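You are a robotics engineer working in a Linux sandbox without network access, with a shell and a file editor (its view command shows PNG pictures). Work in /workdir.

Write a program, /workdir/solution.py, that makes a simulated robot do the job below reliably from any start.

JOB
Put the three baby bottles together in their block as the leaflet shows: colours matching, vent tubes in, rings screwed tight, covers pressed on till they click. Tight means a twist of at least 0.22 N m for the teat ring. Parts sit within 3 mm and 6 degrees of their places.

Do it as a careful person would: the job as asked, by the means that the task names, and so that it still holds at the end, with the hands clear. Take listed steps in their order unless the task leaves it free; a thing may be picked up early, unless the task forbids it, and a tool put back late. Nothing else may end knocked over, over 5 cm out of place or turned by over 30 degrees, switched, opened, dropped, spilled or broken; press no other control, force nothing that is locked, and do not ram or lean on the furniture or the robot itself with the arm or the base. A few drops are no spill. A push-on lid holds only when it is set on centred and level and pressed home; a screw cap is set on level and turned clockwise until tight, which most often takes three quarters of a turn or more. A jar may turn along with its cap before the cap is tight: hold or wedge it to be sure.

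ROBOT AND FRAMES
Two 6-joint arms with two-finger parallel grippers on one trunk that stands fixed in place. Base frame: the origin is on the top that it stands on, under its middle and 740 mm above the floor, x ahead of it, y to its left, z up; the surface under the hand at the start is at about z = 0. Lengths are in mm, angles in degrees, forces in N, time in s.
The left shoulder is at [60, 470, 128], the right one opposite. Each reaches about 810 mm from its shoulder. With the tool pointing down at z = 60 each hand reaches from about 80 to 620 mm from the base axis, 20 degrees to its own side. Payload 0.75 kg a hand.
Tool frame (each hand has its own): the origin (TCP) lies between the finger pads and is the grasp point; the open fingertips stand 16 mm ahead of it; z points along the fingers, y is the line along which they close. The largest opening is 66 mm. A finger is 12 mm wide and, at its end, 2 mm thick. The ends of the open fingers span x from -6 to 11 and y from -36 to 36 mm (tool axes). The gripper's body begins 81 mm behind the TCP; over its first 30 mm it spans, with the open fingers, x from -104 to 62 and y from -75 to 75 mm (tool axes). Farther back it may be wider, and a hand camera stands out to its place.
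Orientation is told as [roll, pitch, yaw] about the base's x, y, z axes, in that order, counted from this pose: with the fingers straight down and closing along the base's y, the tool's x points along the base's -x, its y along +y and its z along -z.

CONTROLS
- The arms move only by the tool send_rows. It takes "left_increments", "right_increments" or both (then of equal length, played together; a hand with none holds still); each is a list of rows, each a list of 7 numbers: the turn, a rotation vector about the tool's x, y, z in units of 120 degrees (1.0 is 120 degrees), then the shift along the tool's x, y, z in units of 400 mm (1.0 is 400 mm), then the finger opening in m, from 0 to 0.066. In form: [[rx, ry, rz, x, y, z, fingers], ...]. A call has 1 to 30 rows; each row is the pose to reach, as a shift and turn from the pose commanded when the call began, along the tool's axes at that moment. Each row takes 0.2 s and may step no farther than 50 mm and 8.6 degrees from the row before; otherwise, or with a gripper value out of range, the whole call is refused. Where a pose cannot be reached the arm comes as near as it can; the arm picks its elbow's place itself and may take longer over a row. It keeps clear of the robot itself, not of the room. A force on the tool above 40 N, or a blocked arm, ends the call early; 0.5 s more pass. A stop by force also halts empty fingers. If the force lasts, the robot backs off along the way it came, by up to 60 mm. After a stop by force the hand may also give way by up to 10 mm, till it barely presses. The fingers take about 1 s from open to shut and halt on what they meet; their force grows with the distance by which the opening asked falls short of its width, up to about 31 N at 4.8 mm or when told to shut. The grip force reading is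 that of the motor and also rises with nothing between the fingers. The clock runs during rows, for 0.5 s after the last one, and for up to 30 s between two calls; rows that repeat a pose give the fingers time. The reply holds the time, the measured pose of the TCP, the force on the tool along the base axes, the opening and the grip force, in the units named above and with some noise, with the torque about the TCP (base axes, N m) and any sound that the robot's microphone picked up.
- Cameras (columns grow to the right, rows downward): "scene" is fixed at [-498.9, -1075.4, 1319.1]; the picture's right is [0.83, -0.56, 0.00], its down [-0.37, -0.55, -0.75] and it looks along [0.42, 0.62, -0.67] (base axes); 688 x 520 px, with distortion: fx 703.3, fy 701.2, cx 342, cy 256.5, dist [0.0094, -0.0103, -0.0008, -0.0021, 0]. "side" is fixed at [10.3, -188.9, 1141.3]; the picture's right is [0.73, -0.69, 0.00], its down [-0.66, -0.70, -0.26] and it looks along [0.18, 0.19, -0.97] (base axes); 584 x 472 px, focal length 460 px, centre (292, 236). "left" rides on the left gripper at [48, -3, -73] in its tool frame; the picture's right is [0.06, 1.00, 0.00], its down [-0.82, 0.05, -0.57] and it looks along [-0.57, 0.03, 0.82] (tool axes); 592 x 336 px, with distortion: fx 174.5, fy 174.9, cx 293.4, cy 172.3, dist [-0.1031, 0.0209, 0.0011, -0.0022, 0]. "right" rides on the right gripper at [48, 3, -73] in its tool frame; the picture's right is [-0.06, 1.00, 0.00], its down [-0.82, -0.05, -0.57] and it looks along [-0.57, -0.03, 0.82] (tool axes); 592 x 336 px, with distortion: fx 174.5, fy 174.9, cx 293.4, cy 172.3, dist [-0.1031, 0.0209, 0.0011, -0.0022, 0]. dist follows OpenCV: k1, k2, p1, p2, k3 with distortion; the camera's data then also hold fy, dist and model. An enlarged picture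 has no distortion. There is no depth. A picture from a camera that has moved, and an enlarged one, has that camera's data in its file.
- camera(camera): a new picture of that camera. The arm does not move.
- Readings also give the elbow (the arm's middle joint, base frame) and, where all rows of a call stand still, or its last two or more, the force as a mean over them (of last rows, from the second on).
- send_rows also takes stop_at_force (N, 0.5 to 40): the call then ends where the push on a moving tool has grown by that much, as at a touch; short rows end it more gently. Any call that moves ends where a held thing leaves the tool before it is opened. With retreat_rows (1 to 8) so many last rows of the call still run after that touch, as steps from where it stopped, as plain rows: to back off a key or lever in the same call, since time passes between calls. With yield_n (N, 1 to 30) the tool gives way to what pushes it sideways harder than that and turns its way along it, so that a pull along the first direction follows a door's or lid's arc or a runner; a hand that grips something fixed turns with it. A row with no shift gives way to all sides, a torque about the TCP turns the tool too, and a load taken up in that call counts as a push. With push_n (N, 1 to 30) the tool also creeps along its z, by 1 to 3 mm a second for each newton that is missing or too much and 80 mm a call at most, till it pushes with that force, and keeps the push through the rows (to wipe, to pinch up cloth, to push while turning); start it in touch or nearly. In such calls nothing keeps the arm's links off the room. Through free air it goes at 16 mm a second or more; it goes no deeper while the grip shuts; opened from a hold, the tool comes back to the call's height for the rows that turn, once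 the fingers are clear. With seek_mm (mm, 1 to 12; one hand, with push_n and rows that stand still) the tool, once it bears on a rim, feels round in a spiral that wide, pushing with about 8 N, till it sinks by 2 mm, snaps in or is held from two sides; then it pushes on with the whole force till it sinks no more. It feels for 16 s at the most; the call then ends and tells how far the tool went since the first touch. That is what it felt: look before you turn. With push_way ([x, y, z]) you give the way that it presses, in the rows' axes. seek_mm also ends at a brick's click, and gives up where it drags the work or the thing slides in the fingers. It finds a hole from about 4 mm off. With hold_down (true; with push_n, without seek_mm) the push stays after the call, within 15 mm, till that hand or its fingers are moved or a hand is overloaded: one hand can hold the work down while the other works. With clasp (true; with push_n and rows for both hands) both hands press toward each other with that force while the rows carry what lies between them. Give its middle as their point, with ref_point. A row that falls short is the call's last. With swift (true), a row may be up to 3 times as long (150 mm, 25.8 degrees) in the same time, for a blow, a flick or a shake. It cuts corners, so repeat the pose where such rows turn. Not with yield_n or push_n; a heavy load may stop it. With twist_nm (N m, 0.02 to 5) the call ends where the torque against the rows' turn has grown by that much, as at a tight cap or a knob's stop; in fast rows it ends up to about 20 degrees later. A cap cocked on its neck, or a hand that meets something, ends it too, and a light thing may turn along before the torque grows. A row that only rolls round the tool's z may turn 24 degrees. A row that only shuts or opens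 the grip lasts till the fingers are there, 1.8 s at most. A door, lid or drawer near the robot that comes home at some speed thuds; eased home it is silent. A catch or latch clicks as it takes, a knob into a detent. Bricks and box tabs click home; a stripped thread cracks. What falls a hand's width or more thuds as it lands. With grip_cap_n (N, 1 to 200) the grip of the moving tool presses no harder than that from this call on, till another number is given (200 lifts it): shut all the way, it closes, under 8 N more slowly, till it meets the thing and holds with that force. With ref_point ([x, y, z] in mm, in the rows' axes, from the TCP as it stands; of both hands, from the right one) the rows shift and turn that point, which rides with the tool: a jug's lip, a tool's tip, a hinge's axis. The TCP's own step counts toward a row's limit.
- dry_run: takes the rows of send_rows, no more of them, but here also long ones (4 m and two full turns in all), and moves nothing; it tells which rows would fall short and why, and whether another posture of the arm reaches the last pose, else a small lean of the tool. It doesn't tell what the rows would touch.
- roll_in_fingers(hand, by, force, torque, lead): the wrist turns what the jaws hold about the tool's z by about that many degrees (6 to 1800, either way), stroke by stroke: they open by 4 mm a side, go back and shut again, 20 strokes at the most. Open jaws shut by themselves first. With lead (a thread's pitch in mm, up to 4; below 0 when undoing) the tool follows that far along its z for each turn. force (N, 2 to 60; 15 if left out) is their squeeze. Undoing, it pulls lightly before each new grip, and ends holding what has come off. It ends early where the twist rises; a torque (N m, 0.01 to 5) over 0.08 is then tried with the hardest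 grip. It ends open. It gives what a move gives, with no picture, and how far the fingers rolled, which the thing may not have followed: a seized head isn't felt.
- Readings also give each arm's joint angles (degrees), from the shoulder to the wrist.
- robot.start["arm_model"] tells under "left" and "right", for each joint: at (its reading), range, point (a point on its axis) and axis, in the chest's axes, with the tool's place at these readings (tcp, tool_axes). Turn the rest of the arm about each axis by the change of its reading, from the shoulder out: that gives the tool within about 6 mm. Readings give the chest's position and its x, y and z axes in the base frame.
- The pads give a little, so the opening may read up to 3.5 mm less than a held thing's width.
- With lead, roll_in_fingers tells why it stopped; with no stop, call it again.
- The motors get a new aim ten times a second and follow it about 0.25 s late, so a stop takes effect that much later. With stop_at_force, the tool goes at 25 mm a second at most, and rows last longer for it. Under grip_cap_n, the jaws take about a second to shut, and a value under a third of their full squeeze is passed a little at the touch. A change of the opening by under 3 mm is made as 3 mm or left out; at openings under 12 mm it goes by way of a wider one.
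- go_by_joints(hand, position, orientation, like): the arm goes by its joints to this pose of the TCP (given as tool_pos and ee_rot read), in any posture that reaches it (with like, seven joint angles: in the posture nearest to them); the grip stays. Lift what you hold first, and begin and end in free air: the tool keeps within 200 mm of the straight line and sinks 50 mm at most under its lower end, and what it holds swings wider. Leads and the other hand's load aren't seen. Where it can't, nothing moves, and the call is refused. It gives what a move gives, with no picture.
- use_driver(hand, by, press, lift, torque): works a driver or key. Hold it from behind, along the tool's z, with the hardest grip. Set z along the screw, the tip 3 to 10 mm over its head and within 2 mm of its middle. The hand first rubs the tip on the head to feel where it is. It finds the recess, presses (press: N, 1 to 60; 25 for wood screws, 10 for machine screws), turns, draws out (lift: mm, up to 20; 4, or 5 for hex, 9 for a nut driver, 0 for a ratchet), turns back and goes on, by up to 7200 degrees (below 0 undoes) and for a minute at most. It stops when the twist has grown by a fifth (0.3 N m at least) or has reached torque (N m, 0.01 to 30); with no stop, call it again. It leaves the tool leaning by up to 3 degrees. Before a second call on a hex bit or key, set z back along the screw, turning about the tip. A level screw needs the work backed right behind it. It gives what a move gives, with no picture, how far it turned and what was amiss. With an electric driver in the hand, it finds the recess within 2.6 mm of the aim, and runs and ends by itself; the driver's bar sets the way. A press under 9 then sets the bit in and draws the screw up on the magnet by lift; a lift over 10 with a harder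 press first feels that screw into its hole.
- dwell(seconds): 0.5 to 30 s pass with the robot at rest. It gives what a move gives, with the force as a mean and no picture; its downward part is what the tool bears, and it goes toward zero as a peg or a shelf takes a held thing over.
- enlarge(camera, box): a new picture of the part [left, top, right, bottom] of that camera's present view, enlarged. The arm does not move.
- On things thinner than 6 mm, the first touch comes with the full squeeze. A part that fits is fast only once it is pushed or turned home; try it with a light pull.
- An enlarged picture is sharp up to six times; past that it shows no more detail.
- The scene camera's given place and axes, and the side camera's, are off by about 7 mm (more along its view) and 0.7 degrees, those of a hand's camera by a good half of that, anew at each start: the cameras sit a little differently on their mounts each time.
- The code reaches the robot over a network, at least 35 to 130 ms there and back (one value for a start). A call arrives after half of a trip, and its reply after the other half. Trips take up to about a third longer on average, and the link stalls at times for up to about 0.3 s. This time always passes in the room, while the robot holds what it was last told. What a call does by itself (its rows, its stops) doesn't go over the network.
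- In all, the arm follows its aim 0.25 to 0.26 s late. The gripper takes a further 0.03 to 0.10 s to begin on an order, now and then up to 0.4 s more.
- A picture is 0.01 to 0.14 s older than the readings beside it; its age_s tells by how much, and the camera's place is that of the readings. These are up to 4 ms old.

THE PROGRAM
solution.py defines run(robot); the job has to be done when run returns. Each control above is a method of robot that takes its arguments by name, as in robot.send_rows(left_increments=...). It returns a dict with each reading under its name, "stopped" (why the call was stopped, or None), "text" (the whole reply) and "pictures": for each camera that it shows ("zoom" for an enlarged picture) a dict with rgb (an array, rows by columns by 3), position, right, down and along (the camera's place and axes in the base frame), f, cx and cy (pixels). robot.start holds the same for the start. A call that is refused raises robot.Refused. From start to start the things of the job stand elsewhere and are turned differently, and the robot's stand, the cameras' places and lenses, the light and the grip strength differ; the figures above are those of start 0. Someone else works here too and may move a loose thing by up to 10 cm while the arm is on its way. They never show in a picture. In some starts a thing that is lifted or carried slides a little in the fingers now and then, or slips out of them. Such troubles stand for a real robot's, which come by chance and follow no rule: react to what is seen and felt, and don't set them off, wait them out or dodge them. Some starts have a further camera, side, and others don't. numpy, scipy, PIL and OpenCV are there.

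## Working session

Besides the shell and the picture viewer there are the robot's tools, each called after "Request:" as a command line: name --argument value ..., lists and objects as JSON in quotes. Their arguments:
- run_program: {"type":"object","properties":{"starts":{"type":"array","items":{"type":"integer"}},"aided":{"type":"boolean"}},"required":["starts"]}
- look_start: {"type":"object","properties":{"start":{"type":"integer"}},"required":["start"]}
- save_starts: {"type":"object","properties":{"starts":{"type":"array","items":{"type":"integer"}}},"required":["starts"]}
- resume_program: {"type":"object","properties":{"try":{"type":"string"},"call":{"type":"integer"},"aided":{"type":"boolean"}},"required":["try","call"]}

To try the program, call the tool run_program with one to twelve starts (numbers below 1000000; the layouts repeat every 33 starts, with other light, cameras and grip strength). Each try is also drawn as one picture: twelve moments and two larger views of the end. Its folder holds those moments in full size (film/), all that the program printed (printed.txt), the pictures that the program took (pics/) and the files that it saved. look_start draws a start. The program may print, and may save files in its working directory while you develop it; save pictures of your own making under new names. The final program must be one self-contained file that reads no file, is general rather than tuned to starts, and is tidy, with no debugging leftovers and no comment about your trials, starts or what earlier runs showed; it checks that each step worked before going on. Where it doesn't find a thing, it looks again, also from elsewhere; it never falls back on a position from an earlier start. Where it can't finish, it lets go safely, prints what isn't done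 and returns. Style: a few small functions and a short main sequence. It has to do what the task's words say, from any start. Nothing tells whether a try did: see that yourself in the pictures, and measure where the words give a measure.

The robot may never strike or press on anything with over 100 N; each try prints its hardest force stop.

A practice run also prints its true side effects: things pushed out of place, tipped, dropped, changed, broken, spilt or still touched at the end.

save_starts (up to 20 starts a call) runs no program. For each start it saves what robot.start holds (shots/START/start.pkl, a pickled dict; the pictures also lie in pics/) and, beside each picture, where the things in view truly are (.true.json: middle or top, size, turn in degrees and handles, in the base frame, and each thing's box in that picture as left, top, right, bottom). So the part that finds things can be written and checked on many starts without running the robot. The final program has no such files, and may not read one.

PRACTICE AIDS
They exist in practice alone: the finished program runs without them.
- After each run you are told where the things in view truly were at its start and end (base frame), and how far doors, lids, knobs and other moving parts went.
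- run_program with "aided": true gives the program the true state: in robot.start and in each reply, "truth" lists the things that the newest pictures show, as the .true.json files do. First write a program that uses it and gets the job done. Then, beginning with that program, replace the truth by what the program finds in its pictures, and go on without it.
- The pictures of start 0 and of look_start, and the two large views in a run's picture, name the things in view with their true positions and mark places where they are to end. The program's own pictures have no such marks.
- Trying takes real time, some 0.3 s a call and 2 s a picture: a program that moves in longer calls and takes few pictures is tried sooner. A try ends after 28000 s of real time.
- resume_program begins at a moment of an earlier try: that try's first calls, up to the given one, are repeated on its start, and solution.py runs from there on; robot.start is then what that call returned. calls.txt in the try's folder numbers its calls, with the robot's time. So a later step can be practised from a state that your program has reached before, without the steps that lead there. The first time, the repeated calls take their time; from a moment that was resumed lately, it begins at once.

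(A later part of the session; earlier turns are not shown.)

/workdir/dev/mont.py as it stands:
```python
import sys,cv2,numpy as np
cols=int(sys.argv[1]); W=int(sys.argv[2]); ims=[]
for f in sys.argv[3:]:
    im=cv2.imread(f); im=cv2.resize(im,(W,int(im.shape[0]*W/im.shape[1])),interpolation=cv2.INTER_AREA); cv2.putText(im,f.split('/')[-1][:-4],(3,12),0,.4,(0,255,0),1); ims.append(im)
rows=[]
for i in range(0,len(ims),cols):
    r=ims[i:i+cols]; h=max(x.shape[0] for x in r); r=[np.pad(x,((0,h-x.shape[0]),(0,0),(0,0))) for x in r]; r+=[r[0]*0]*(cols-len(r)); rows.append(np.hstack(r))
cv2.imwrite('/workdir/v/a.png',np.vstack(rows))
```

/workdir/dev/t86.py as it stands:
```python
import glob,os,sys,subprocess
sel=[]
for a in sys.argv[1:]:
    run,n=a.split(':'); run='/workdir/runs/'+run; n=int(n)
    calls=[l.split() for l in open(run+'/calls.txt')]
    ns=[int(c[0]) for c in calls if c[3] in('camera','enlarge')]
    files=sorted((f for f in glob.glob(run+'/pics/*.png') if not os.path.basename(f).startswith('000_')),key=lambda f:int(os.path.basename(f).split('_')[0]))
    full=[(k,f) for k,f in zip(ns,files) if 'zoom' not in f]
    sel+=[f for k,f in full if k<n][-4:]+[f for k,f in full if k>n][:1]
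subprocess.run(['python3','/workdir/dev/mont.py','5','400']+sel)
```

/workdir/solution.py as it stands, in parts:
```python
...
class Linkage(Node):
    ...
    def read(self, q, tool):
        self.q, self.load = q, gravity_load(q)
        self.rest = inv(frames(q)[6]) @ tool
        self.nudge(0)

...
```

View /workdir/v/b.png

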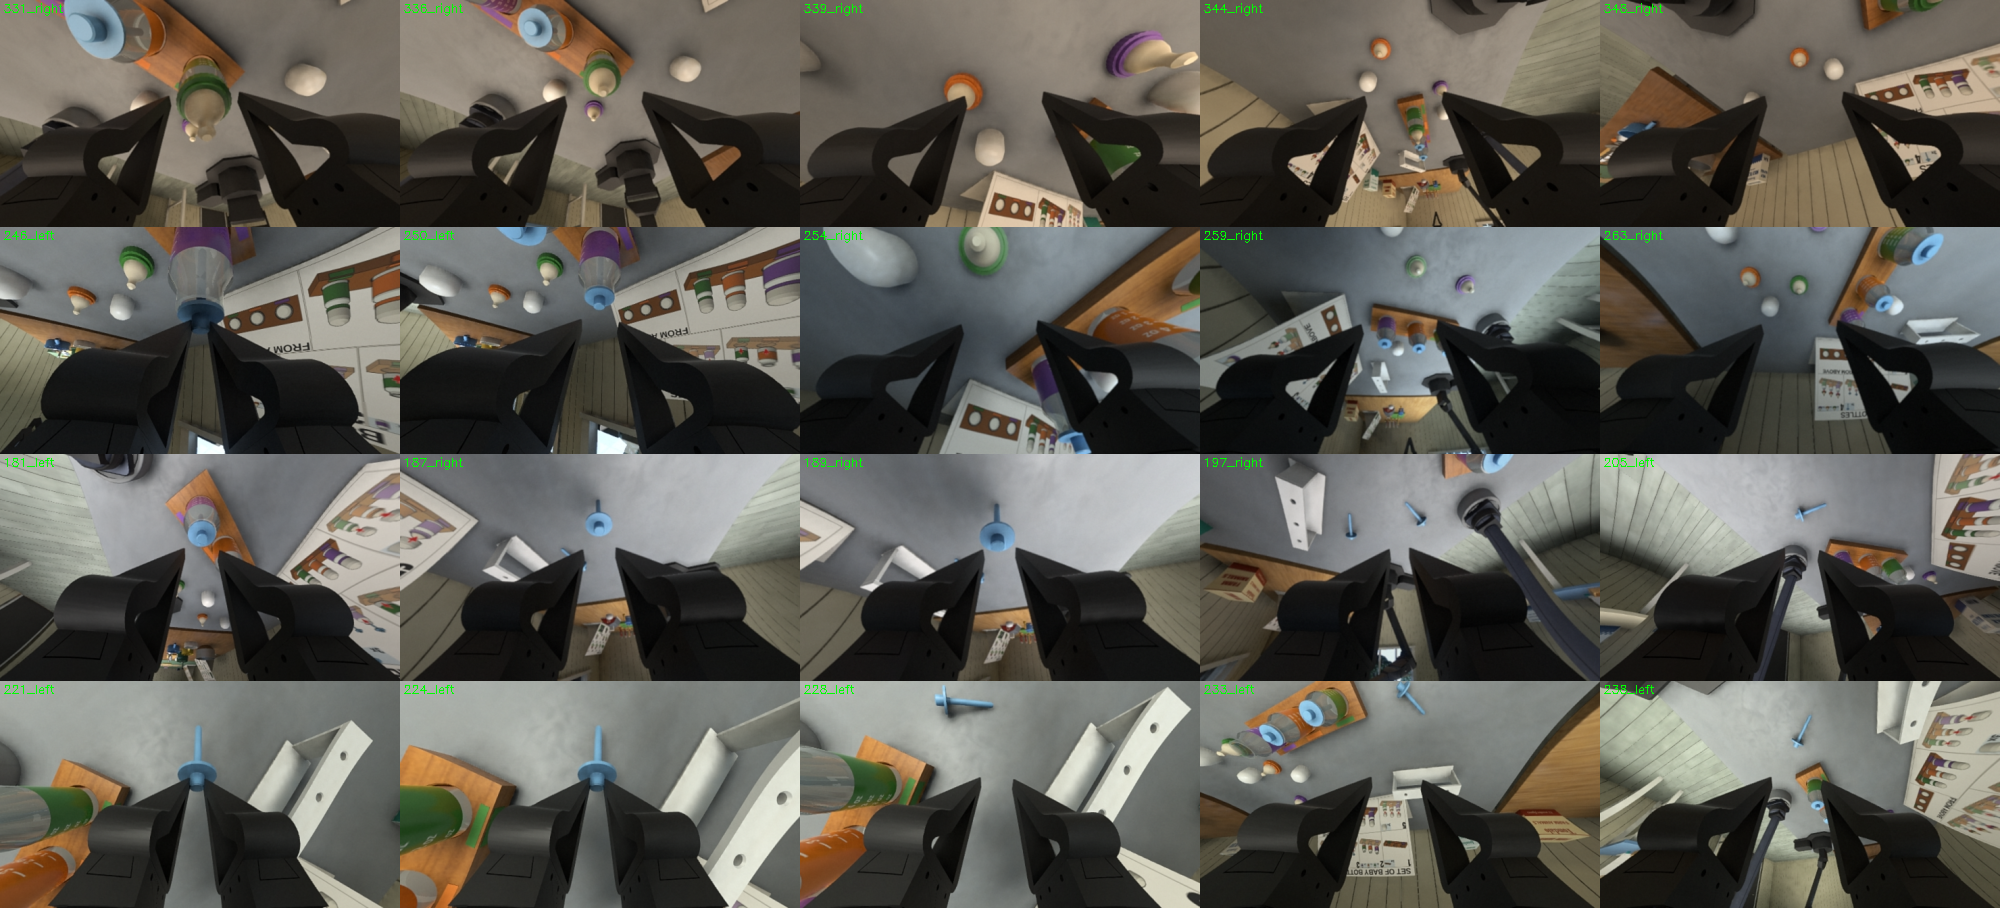

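View /workdir/v/a.png

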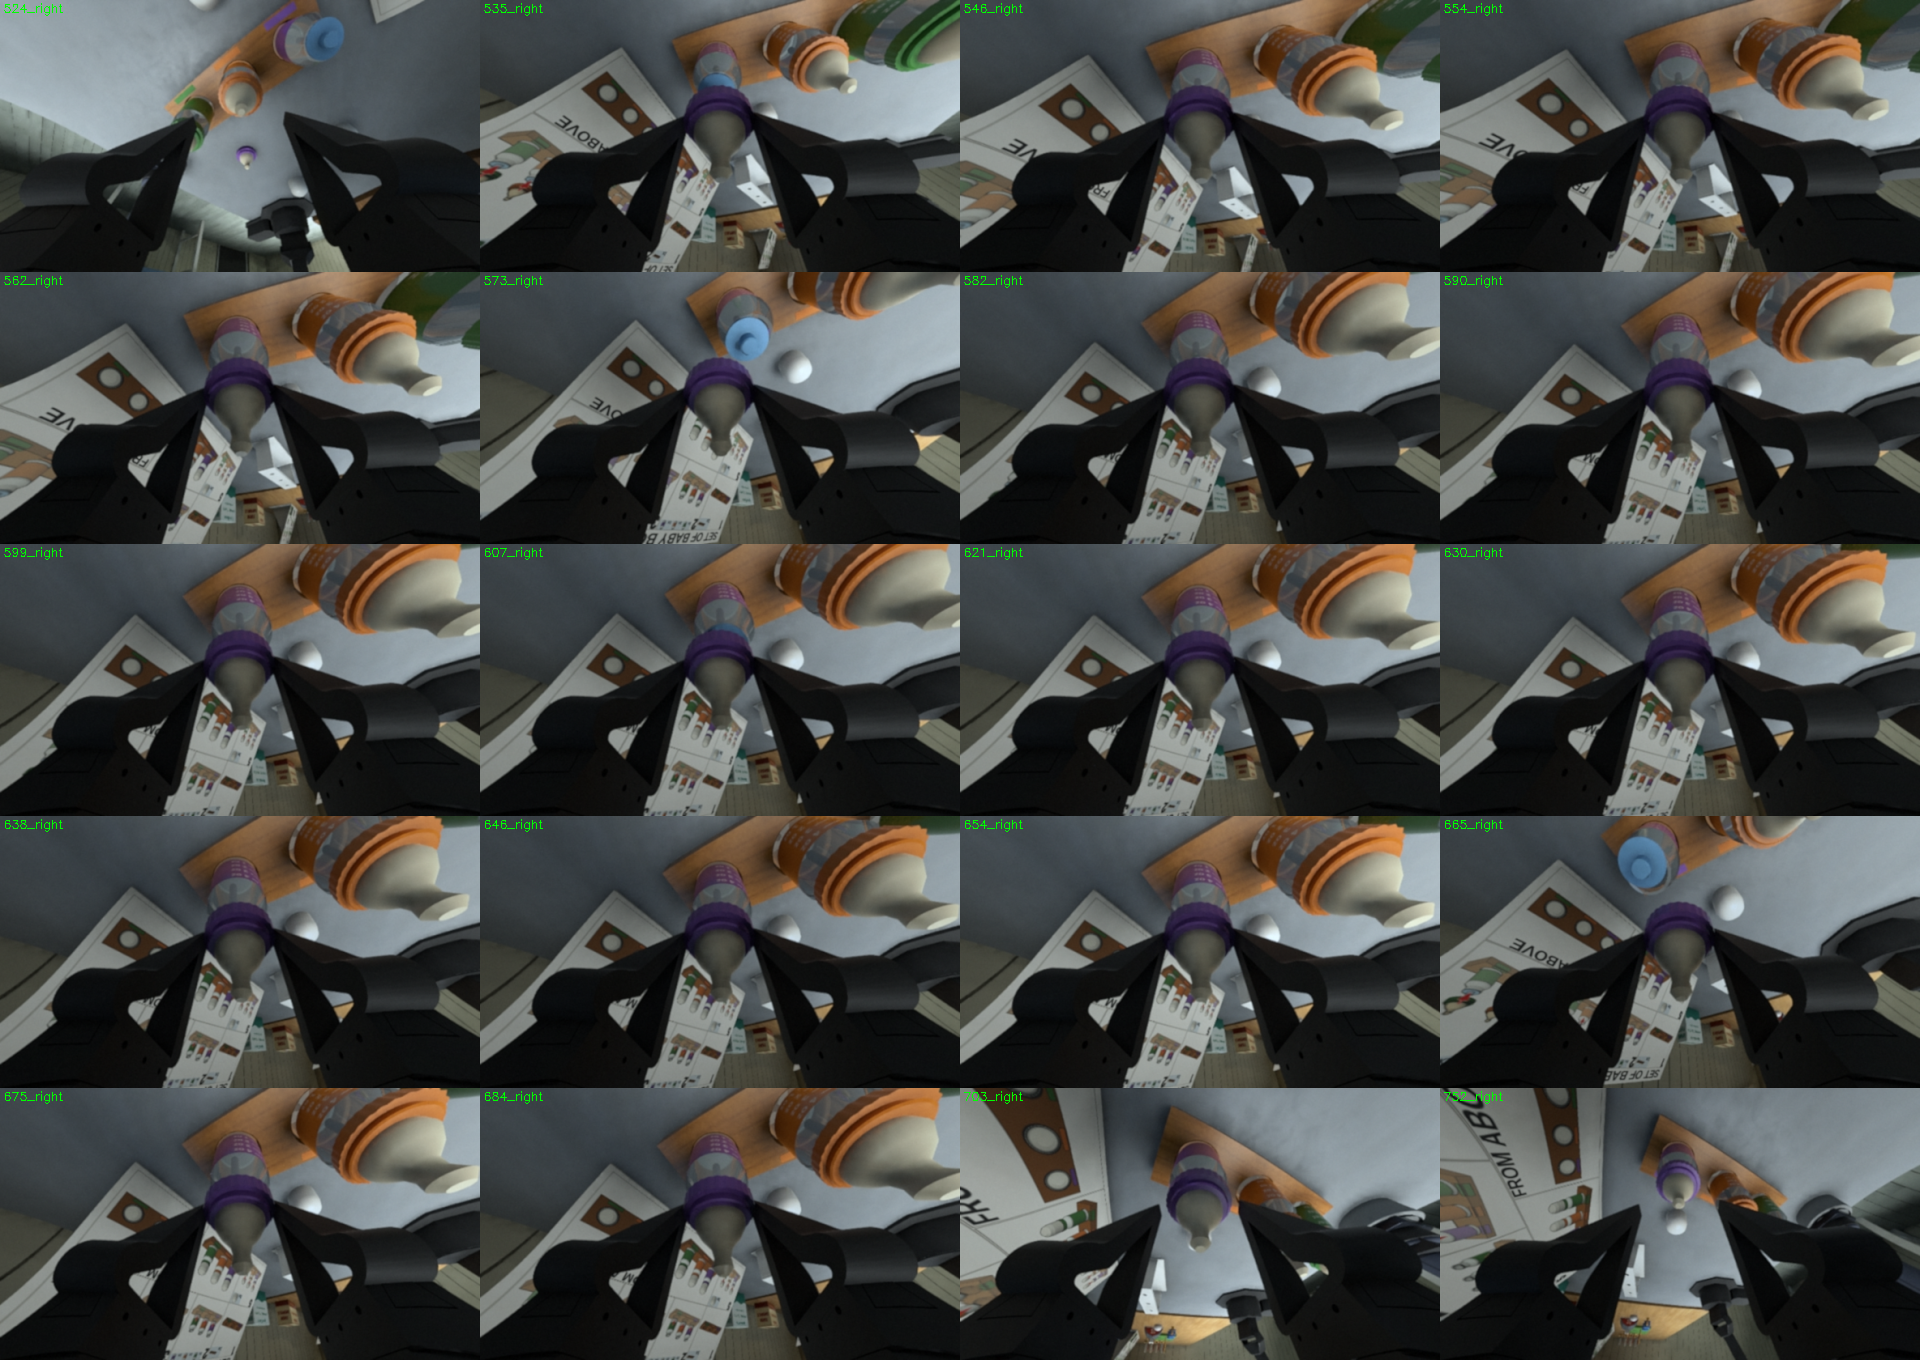

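Request:
run_program --starts '[1013,1014,1016,1018,1021,1022]'

```text
start 1013: the program ran to its end; ended at 1269 s after 597 calls; force stops 0; side effects: none; picture: runs/065_start1013/film.png
truly, at the start (base frame, mm): bottle block middle [264.0, -22.0, 15.0], turned -21.0 degrees; vented bottle middle [317.0, 403.0, 56.0], turned -174.0 degrees; vent tube middle [434.0, 421.0, 43.0], turned -123.0 degrees; vented bottle middle [225.0, 185.0, 56.0], turned 72.0 degrees; vent tube middle [473.0, 268.0, 43.0], turned 118.0 degrees; vented bottle middle [290.0, 292.0, 56.0], turned 12.0 degrees; vent tube middle [192.0, 283.0, 43.0], turned 59.0 degrees; teat ring middle [107.0, -268.0, 27.0], turned -108.0 degrees; teat cover middle [266.0, -213.0, 25.0], turned -134.0 degrees; teat ring middle [386.0, -333.0, 27.0], turned -162.0 degrees; teat cover middle [379.0, -214.0, 25.0], turned -169.0 degrees; teat ring middle [220.0, -394.0, 27.0], turned 86.0 degrees; teat cover middle [514.0, -292.0, 25.0], turned 84.0 degrees; tube stand middle [405.0, 280.0, 42.0], turned -90.0 degrees; bottle leaflet middle [607.0, 3.0, 133.0], turned -100.0 degrees
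truly, at the end (base frame, mm): bottle block middle [264.0, -22.0, 15.0], turned -21.0 degrees; vented bottle middle [174.0, 12.0, 64.0], turned -19.0 degrees; vent tube middle [174.0, 13.0, 92.0], turned -16.0 degrees; vented bottle middle [263.0, -22.0, 64.0], turned -62.0 degrees; vent tube middle [263.0, -21.0, 92.0], turned -64.0 degrees; vented bottle middle [352.0, -56.0, 64.0], turned -157.0 degrees; vent tube middle [351.0, -56.0, 92.0], turned -96.0 degrees; teat ring middle [174.0, 12.0, 135.0], turned -63.0 degrees; teat cover middle [263.0, -22.0, 145.0], turned -118.0 degrees; teat ring middle [263.0, -22.0, 135.0], turned -81.0 degrees; teat cover middle [352.0, -56.0, 145.0], turned -150.0 degrees; teat ring middle [352.0, -56.0, 135.0], turned 140.0 degrees; teat cover middle [174.0, 12.0, 145.0], turned 178.0 degrees; tube stand middle [405.0, 280.0, 42.0], turned -90.0 degrees

start 1014: the program ran to its end; ended at 1447 s after 653 calls; force stops 0; side effects: none; picture: runs/065_start1014/film.png
truly, at the start (base frame, mm): bottle block middle [174.0, -68.0, 15.0], turned 81.0 degrees; vented bottle middle [285.0, 298.0, 56.0], turned -157.0 degrees; vent tube middle [495.0, 258.0, 43.0], turned -80.0 degrees; vented bottle middle [172.0, 166.0, 56.0], turned -50.0 degrees; vent tube middle [417.0, -60.0, 43.0], turned -114.0 degrees; vented bottle middle [348.0, 413.0, 56.0], turned -176.0 degrees; vent tube middle [490.0, 355.0, 12.0], turned -63.0 degrees; teat ring middle [489.0, -487.0, 27.0], turned -21.0 degrees; teat cover middle [287.0, -411.0, 25.0], turned 142.0 degrees; teat ring middle [368.0, -365.0, 27.0], turned 2.0 degrees; teat cover middle [487.0, -350.0, 25.0], turned 133.0 degrees; teat ring middle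 [251.0, -541.0, 27.0], turned -56.0 degrees; teat cover middle [402.0, -204.0, 25.0], turned 70.0 degrees; tube stand middle [405.0, 230.0, 42.0], turned -90.0 degrees; bottle leaflet middle [602.0, -12.0, 133.0], turned -82.0 degrees
truly, at the end (base frame, mm): bottle block middle [174.0, -68.0, 15.0], turned 80.0 degrees; vented bottle middle [158.0, -162.0, 64.0], turned -35.0 degrees; vent tube middle [191.0, 26.0, 92.0], turned 79.0 degrees; vented bottle middle [175.0, -68.0, 64.0], turned -8.0 degrees; vent tube middle [159.0, -162.0, 92.0], turned -163.0 degrees; vented bottle middle [190.0, 25.0, 64.0], turned -48.0 degrees; vent tube middle [175.0, -69.0, 92.0], turned 145.0 degrees; teat ring middle [158.0, -162.0, 135.0], turned -17.0 degrees; teat cover middle [158.0, -162.0, 145.0], turned -157.0 degrees; teat ring middle [175.0, -68.0, 135.0], turned -84.0 degrees; teat cover middle [175.0, -68.0, 145.0], turned -161.0 degrees; teat ring middle [190.0, 25.0, 135.0], turned 45.0 degrees; teat cover middle [190.0, 25.0, 145.0], turned 104.0 degrees; tube stand middle [405.0, 230.0, 42.0], turned -90.0 degrees

start 1016: the program ran to its end; ended at 1404 s after 661 calls; force stops 0; side effects: none; picture: runs/065_start1016/film.png
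truly, at the start (base frame, mm): bottle block middle [239.0, -97.0, 15.0], turned -85.0 degrees; vented bottle middle [220.0, 208.0, 56.0], turned 162.0 degrees; vent tube middle [367.0, 40.0, 43.0], turned 170.0 degrees; vented bottle middle [88.0, 283.0, 56.0], turned -118.0 degrees; vent tube middle [304.0, 206.0, 43.0], turned 15.0 degrees; vented bottle middle [111.0, 117.0, 56.0], turned 140.0 degrees; vent tube middle [135.0, -35.0, 43.0], turned 103.0 degrees; teat ring middle [221.0, -537.0, 27.0], turned 81.0 degrees; teat cover middle [352.0, -103.0, 25.0], turned 62.0 degrees; teat ring middle [283.0, -662.0, 27.0], turned 163.0 degrees; teat cover middle [388.0, -459.0, 25.0], turned -34.0 degrees; teat ring middle [105.0, -314.0, 27.0], turned -51.0 degrees; teat cover middle [262.0, -397.0, 25.0], turned 22.0 degrees; spare teats box middle [675.0, 370.0, 75.0], turned -83.0 degrees; tube stand middle [355.0, 180.0, 42.0], turned -90.0 degrees; farm animals box middle [675.0, 780.0, 70.0], turned -97.0 degrees
truly, at the end (base frame, mm): bottle block middle [240.0, -98.0, 15.0], turned -86.0 degrees; vented bottle middle [232.0, -3.0, 64.0], turned 15.0 degrees; vent tube middle [242.0, -98.0, 92.0], turned -31.0 degrees; vented bottle middle [241.0, -98.0, 64.0], turned 70.0 degrees; vent tube middle [233.0, -3.0, 92.0], turned -147.0 degrees; vented bottle middle [247.0, -191.0, 64.0], turned -33.0 degrees; vent tube middle [248.0, -191.0, 92.0], turned -64.0 degrees; teat ring middle [232.0, -3.0, 135.0], turned -157.0 degrees; teat cover middle [247.0, -191.0, 145.0], turned 61.0 degrees; teat ring middle [241.0, -98.0, 135.0], turned -109.0 degrees; teat cover middle [241.0, -98.0, 145.0], turned 32.0 degrees; teat ring middle [247.0, -191.0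, 135.0], turned -59.0 degrees; teat cover middle [232.0, -3.0, 145.0], turned 77.0 degrees; tube stand middle [355.0, 180.0, 42.0], turned -90.0 degrees

start 1018: the program ran to its end; ended at 1412 s after 645 calls; force stops 0; side effects: none; picture: runs/065_start1018/film.png
truly, at the start (base frame, mm): bottle block middle [291.0, 62.0, 15.0], turned -131.0 degrees; vented bottle middle [285.0, 420.0, 56.0], turned -25.0 degrees; vent tube middle [342.0, 365.0, 12.0], turned -176.0 degrees; vented bottle middle [152.0, 268.0, 56.0], turned 118.0 degrees; vent tube middle [493.0, 304.0, 43.0], turned 100.0 degrees; vented bottle middle [380.0, 520.0, 56.0], turned 159.0 degrees; vent tube middle [200.0, 404.0, 43.0], turned 17.0 degrees; teat ring middle [468.0, -389.0, 27.0], turned -120.0 degrees; teat cover middle [353.0, -512.0, 25.0], turned -101.0 degrees; teat ring middle [70.0, -193.0, 27.0], turned 29.0 degrees; teat cover middle [241.0, -225.0, 25.0], turned 171.0 degrees; teat ring middle [107.0, -295.0, 27.0], turned 0.0 degrees; teat cover middle [333.0, -321.0, 25.0], turned -71.0 degrees; tube stand middle [439.0, 331.0, 42.0], turned -93.0 degrees; bottle leaflet middle [581.0, -18.0, 133.0], turned -102.0 degrees
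truly, at the end (base frame, mm): bottle block middle [292.0, 62.0, 15.0], turned -132.0 degrees; vented bottle middle [355.0, 134.0, 64.0], turned 60.0 degrees; vent tube middle [230.0, -10.0, 92.0], turned 103.0 degrees; vented bottle middle [292.0, 62.0, 64.0], turned -41.0 degrees; vent tube middle [293.0, 63.0, 92.0], turned -113.0 degrees; vented bottle middle [230.0, -10.0, 64.0], turned 79.0 degrees; vent tube middle [356.0, 133.0, 92.0], turned 103.0 degrees; teat ring middle [355.0, 134.0, 135.0], turned 120.0 degrees; teat cover middle [355.0, 134.0, 145.0], turned 139.0 degrees; teat ring middle [292.0, 62.0, 135.0], turned -14.0 degrees; teat cover middle [230.0, -10.0, 145.0], turned -173.0 degrees; teat ring middle [230.0, -10.0, 135.0], turned 169.0 degrees; teat cover middle [292.0, 62.0, 145.0], turned 4.0 degrees; tube stand middle [439.0, 331.0, 42.0], turned -93.0 degrees

start 1021: the program ran to its end; ended at 1249 s after 586 calls; force stops 0; side effects: none; picture: runs/065_start1021/film.png
truly, at the start (base frame, mm): bottle block middle [238.0, 120.0, 15.0], turned -3.0 degrees; vented bottle middle [307.0, 449.0, 56.0], turned -139.0 degrees; vent tube middle [488.0, 339.0, 43.0], turned -127.0 degrees; vented bottle middle [306.0, 250.0, 56.0], turned -11.0 degrees; vent tube middle [206.0, 224.0, 43.0], turned 150.0 degrees; vented bottle middle [286.0, 332.0, 56.0], turned 166.0 degrees; vent tube middle [340.0, -27.0, 12.0], turned 109.0 degrees; teat ring middle [104.0, -62.0, 27.0], turned 165.0 degrees; teat cover middle [73.0, -290.0, 25.0], turned -65.0 degrees; teat ring middle [186.0, -164.0, 27.0], turned 157.0 degrees; teat cover middle [380.0, -370.0, 25.0], turned 6.0 degrees; teat ring middle [496.0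, -470.0, 27.0], turned 10.0 degrees; teat cover middle [262.0, -342.0, 25.0], turned -151.0 degrees; bottle leaflet middle [522.0, -22.0, 133.0], turned -85.0 degrees; tube stand middle [405.0, 330.0, 42.0], turned -90.0 degrees
truly, at the end (base frame, mm): bottle block middle [238.0, 120.0, 15.0], turned -4.0 degrees; vented bottle middle [144.0, 127.0, 64.0], turned 2.0 degrees; vent tube middle [144.0, 127.0, 92.0], turned 38.0 degrees; vented bottle middle [238.0, 121.0, 64.0], turned 119.0 degrees; vent tube middle [237.0, 121.0, 92.0], turned -69.0 degrees; vented bottle middle [333.0, 115.0, 64.0], turned -16.0 degrees; vent tube middle [333.0, 114.0, 92.0], turned 175.0 degrees; teat ring middle [144.0, 127.0, 135.0], turned -167.0 degrees; teat cover middle [144.0, 127.0, 145.0], turned 135.0 degrees; teat ring middle [238.0, 121.0, 135.0], turned 132.0 degrees; teat cover middle [333.0, 115.0, 145.0], turned -49.0 degrees; teat ring middle [333.0, 115.0, 135.0], turned 33.0 degrees; teat cover middle [238.0, 121.0, 145.0], turned 161.0 degrees; tube stand middle [405.0, 330.0, 42.0], turned -90.0 degrees

start 1022: the program ran to its end; ended at 1733 s after 847 calls; force stops 0; side effects: none; picture: runs/065_start1022/film.png
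truly, at the start (base frame, mm): bottle block middle [169.0, -48.0, 15.0], turned 73.0 degrees; vented bottle middle [300.0, 229.0, 56.0], turned 132.0 degrees; vent tube middle [271.0, 156.0, 43.0], turned -97.0 degrees; vented bottle middle [177.0, 174.0, 56.0], turned -128.0 degrees; vent tube middle [365.0, 207.0, 14.0], turned 139.0 degrees; vented bottle middle [363.0, 3.0, 56.0], turned 106.0 degrees; vent tube middle [328.0, 366.0, 43.0], turned 114.0 degrees; teat ring middle [348.0, -587.0, 27.0], turned 42.0 degrees; teat cover middle [594.0, -378.0, 25.0], turned -115.0 degrees; teat ring middle [245.0, -312.0, 27.0], turned 103.0 degrees; teat cover middle [306.0, -215.0, 25.0], turned -164.0 degrees; teat ring middle [234.0, -512.0, 27.0], turned 180.0 degrees; teat cover middle [437.0, -303.0, 25.0], turned -39.0 degrees; tube stand middle [428.0, 189.0, 42.0], turned -91.0 degrees; bottle leaflet middle [604.0, -54.0, 133.0], turned -88.0 degrees
truly, at the end (base frame, mm): bottle block middle [169.0, -48.0, 15.0], turned 73.0 degrees; vented bottle middle [143.0, -138.0, 64.0], turned -7.0 degrees; vent tube middle [197.0, 43.0, 92.0], turned -11.0 degrees; vented bottle middle [170.0, -47.0, 64.0], turned 28.0 degrees; vent tube middle [143.0, -139.0, 92.0], turned 147.0 degrees; vented bottle middle [198.0, 43.0, 64.0], turned 77.0 degrees; vent tube middle [170.0, -48.0, 92.0], turned -139.0 degrees; teat ring middle [143.0, -138.0, 135.0], turned -165.0 degrees; teat cover middle [143.0, -138.0, 145.0], turned -149.0 degrees; teat ring middle [170.0, -47.0, 135.0], turned 114.0 degrees; teat cover middle [198.0, 43.0, 145.0], turned -132.0 degrees; teat ring middle [198.0, 43.0, 135.0], turned 67.0 degrees; teat cover middle [170.0, -47.0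, 145.0], turned 13.0 degrees; tube stand middle [428.0, 189.0, 42.0], turned -91.0 degrees
```

```bash
cd /workdir; for r in runs/065_*; do echo $r "printed: [$(head -3 $r/printed.txt)]" enlarges: $(awk '$4=="enlarge"{if($1-p>12)printf "%s%d",(p?"-"p" ":""),$1; p=$1} END{print "-"p}' $r/calls.txt); done; python3 dev/mont.py 3 600 $(for r in runs/065_*; do ls $r/film/*.png | tail -1; done); awk '{printf "%s", substr($4,1,1); if($1%100==0) print " "$1} END{print ""}' runs/065_start1022/calls.txt; cmp solution.py keep/v6.py && cmp solution.py runs/065_start1022/solution.py && echo same; grep -nE '^(import|from) ' solution.py; grep -niE '#.*(trial|start [0-9]|run [0-9]|debug|todo|earlier)' solution.py; python3 dev/lint.py | tail -2
```

```text
runs/065_start1013 printed: [] enlarges: -47
runs/065_start1014 printed: [] enlarges: -42 145-150 221-226
runs/065_start1016 printed: [] enlarges: -58 187-192 305-310
runs/065_start1018 printed: [] enlarges: -53
runs/065_start1021 printed: [] enlarges: -47
runs/065_start1022 printed: [] enlarges: -43 155-160
ssceesceesceesceesceessceesceesceesceessceesscscssscscscsscssscsscsscscscsssscscscsscssscsscscscsssc 100
scscsscsssscsscsscscscsssscscscsscsssscscscssscscssssceesceesscscssscsscscsscsssscscscssscscscsscsss 200
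scsscscssscscscsscssscscscssscsscscsscsssscssscscssscscscsscssscsscsscscsssssssssscsssssssssscssssss 300
ssssssssssssssssssscscssssssscssssssssscsssssssscssssssscsssssscsssssscsssssscssssssscsssssssscsssss 400
ssscsssssssscssscsscscssscscscsscssscssscsscsscscsssssssssscssssssssssscssssssssssscssssssssscssssss 500
csssssscsssssscssssssscsssssscsssssscsssssscsssssscssssssssscssssssssscssssssssscssscsscscssscsscscs 600
scsscscsscsscsscscsssssssssssssssssssssssssscscssssssssscssssssssscsssssssscsssssssssscssssssssssssc 700
ssssssscssssssscssssssssssscssssssssscsscsscscssscscscsscsscsscscscsssssssscscscssscscscsscsscsscssc 800
scscssssssscscscssscsscscsscsscsscscscssssssscs
same
6:import contextlib
7:import functools
8:import itertools
10:import cv2
11:import numpy as np
undefined set()
long lines [] lines 1823
```

View /workdir/v/a.png

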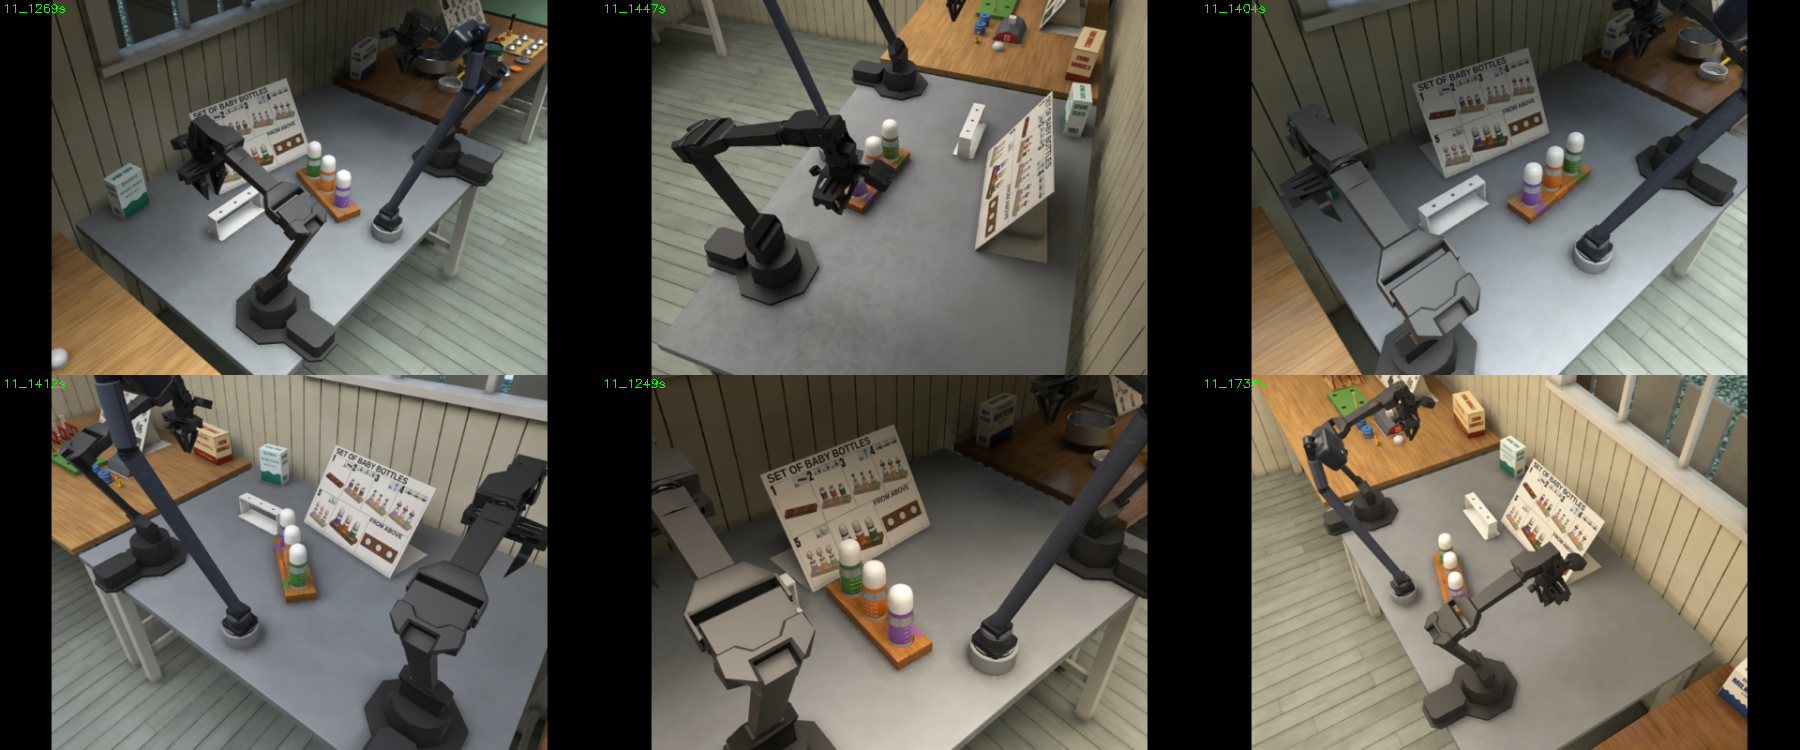

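```bash
cd /workdir; python3 dev/t86.py 065_start1014:145 065_start1014:221 065_start1016:187 065_start1016:305 065_start1022:155
```

```text
(no output)
```

View /workdir/v/a.png

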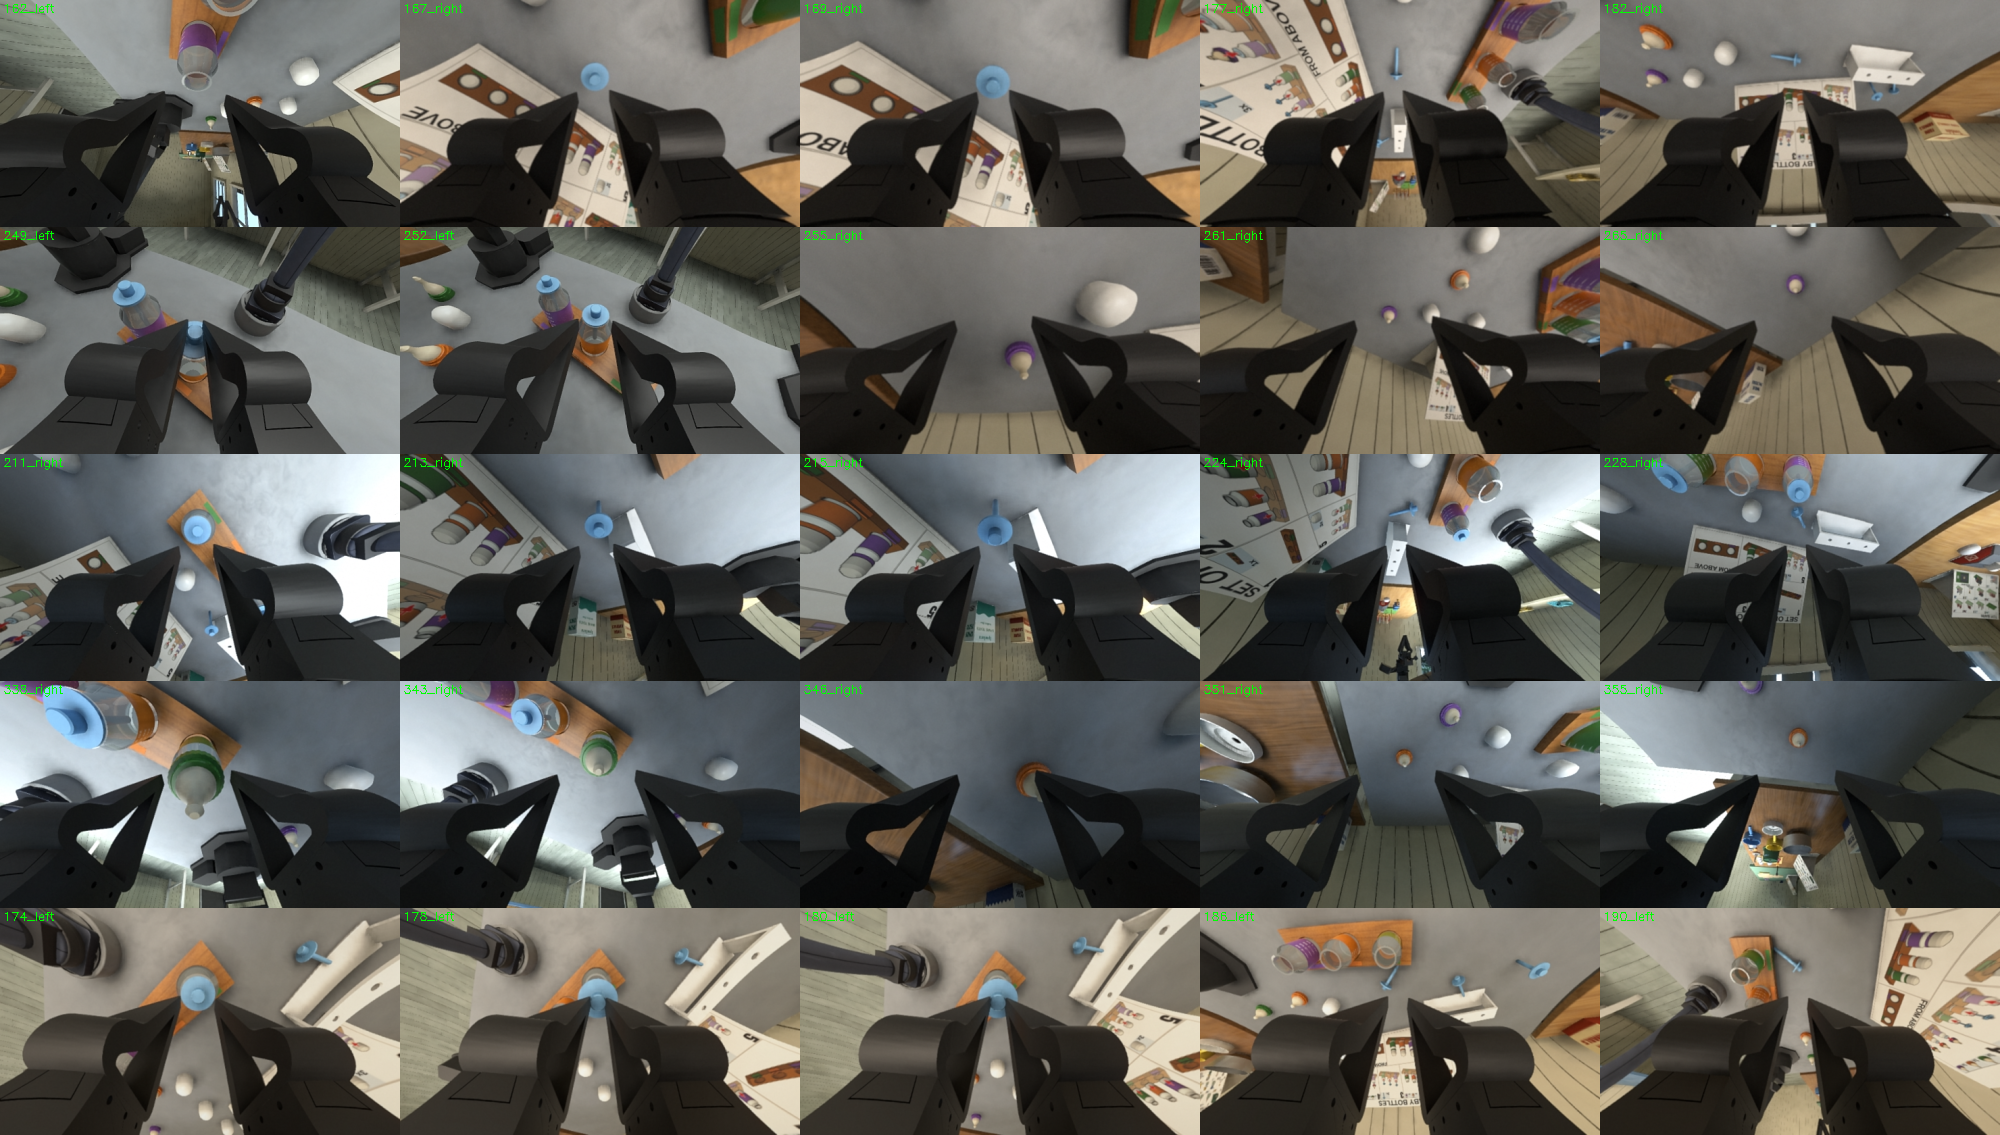

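```bash
cd /workdir; show(){ echo -n "$1: "; awk -v a=$2 -v b=$3 '$1>=a&&$1<=b{printf "%s%s(%.1f) ", $1, substr($4,1,1), $2-t} {t=$2} END{print ""}' runs/$1/calls.txt; }; show 064_start997 151 163; show 065_start1014 133 145; show 065_start1016 174 187; show 065_start1022 138 155; echo "normal pick:"; show 065_start1013 47 60; ls -l solution.py; python3 -c "import runpy; print(runpy.run_path('solution.py')['run'])"
```

```text
064_start997: 151s(6.7) 152s(1.6) 153c(0.0) 154s(3.1) 155c(0.1) 156s(2.7) 157s(1.6) 158s(1.3) 159s(1.0) 160s(3.0) 161s(4.8) 162c(0.1) 163e(0.5) 
065_start1014: 133s(1.5) 134s(6.0) 135c(0.2) 136s(2.9) 137c(0.1) 138s(3.0) 139s(1.8) 140s(1.3) 141s(1.2) 142s(3.1) 143s(4.6) 144c(0.1) 145e(0.3) 
065_start1016: 174c(0.1) 175s(4.6) 176c(0.1) 177s(3.0) 178c(0.0) 179s(2.9) 180s(2.6) 181s(1.8) 182s(1.2) 183s(1.0) 184s(3.1) 185s(4.6) 186c(0.1) 187e(0.4) 
065_start1022: 138s(3.0) 139c(0.0) 140s(3.5) 141c(0.0) 142s(2.9) 143c(0.1) 144s(2.7) 145s(1.3) 146s(3.4) 147c(0.0) 148s(3.7) 149c(0.1) 150s(2.3) 151s(1.1) 152s(1.0) 153s(4.5) 154c(0.1) 155e(0.5) 
normal pick:
065_start1013: 47e(0.1) 48s(7.1) 49s(2.8) 50s(3.9) 51c(0.0) 52s(3.0) 53c(0.0) 54s(2.8) 55s(1.7) 56s(3.0) 57c(0.1) 58s(6.8) 59c(0.1) 60s(3.1) 
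-rw-r--r-- 1 agent agent 87810 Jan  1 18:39 solution.py
<function run at 0x7f60f7196ca0>
```

```bash
cd /workdir && cmp solution.py keep/v6.py && echo "identical to tested version" && python3 -c "import ast;t=ast.parse(open('solution.py').read());print([n.name for n in t.body if isinstance(n,ast.FunctionDef)][-3:])" && grep -nE "^(import|from) " solution.py; grep -nE "open\(|truth|pickle|imwrite|\.save\(" solution.py; wc -l solution.py
```

```text
identical to tested version
['withdraw', 'insist', 'run']
6:import contextlib
7:import functools
8:import itertools
10:import cv2
11:import numpy as np
1823 solution.py
```

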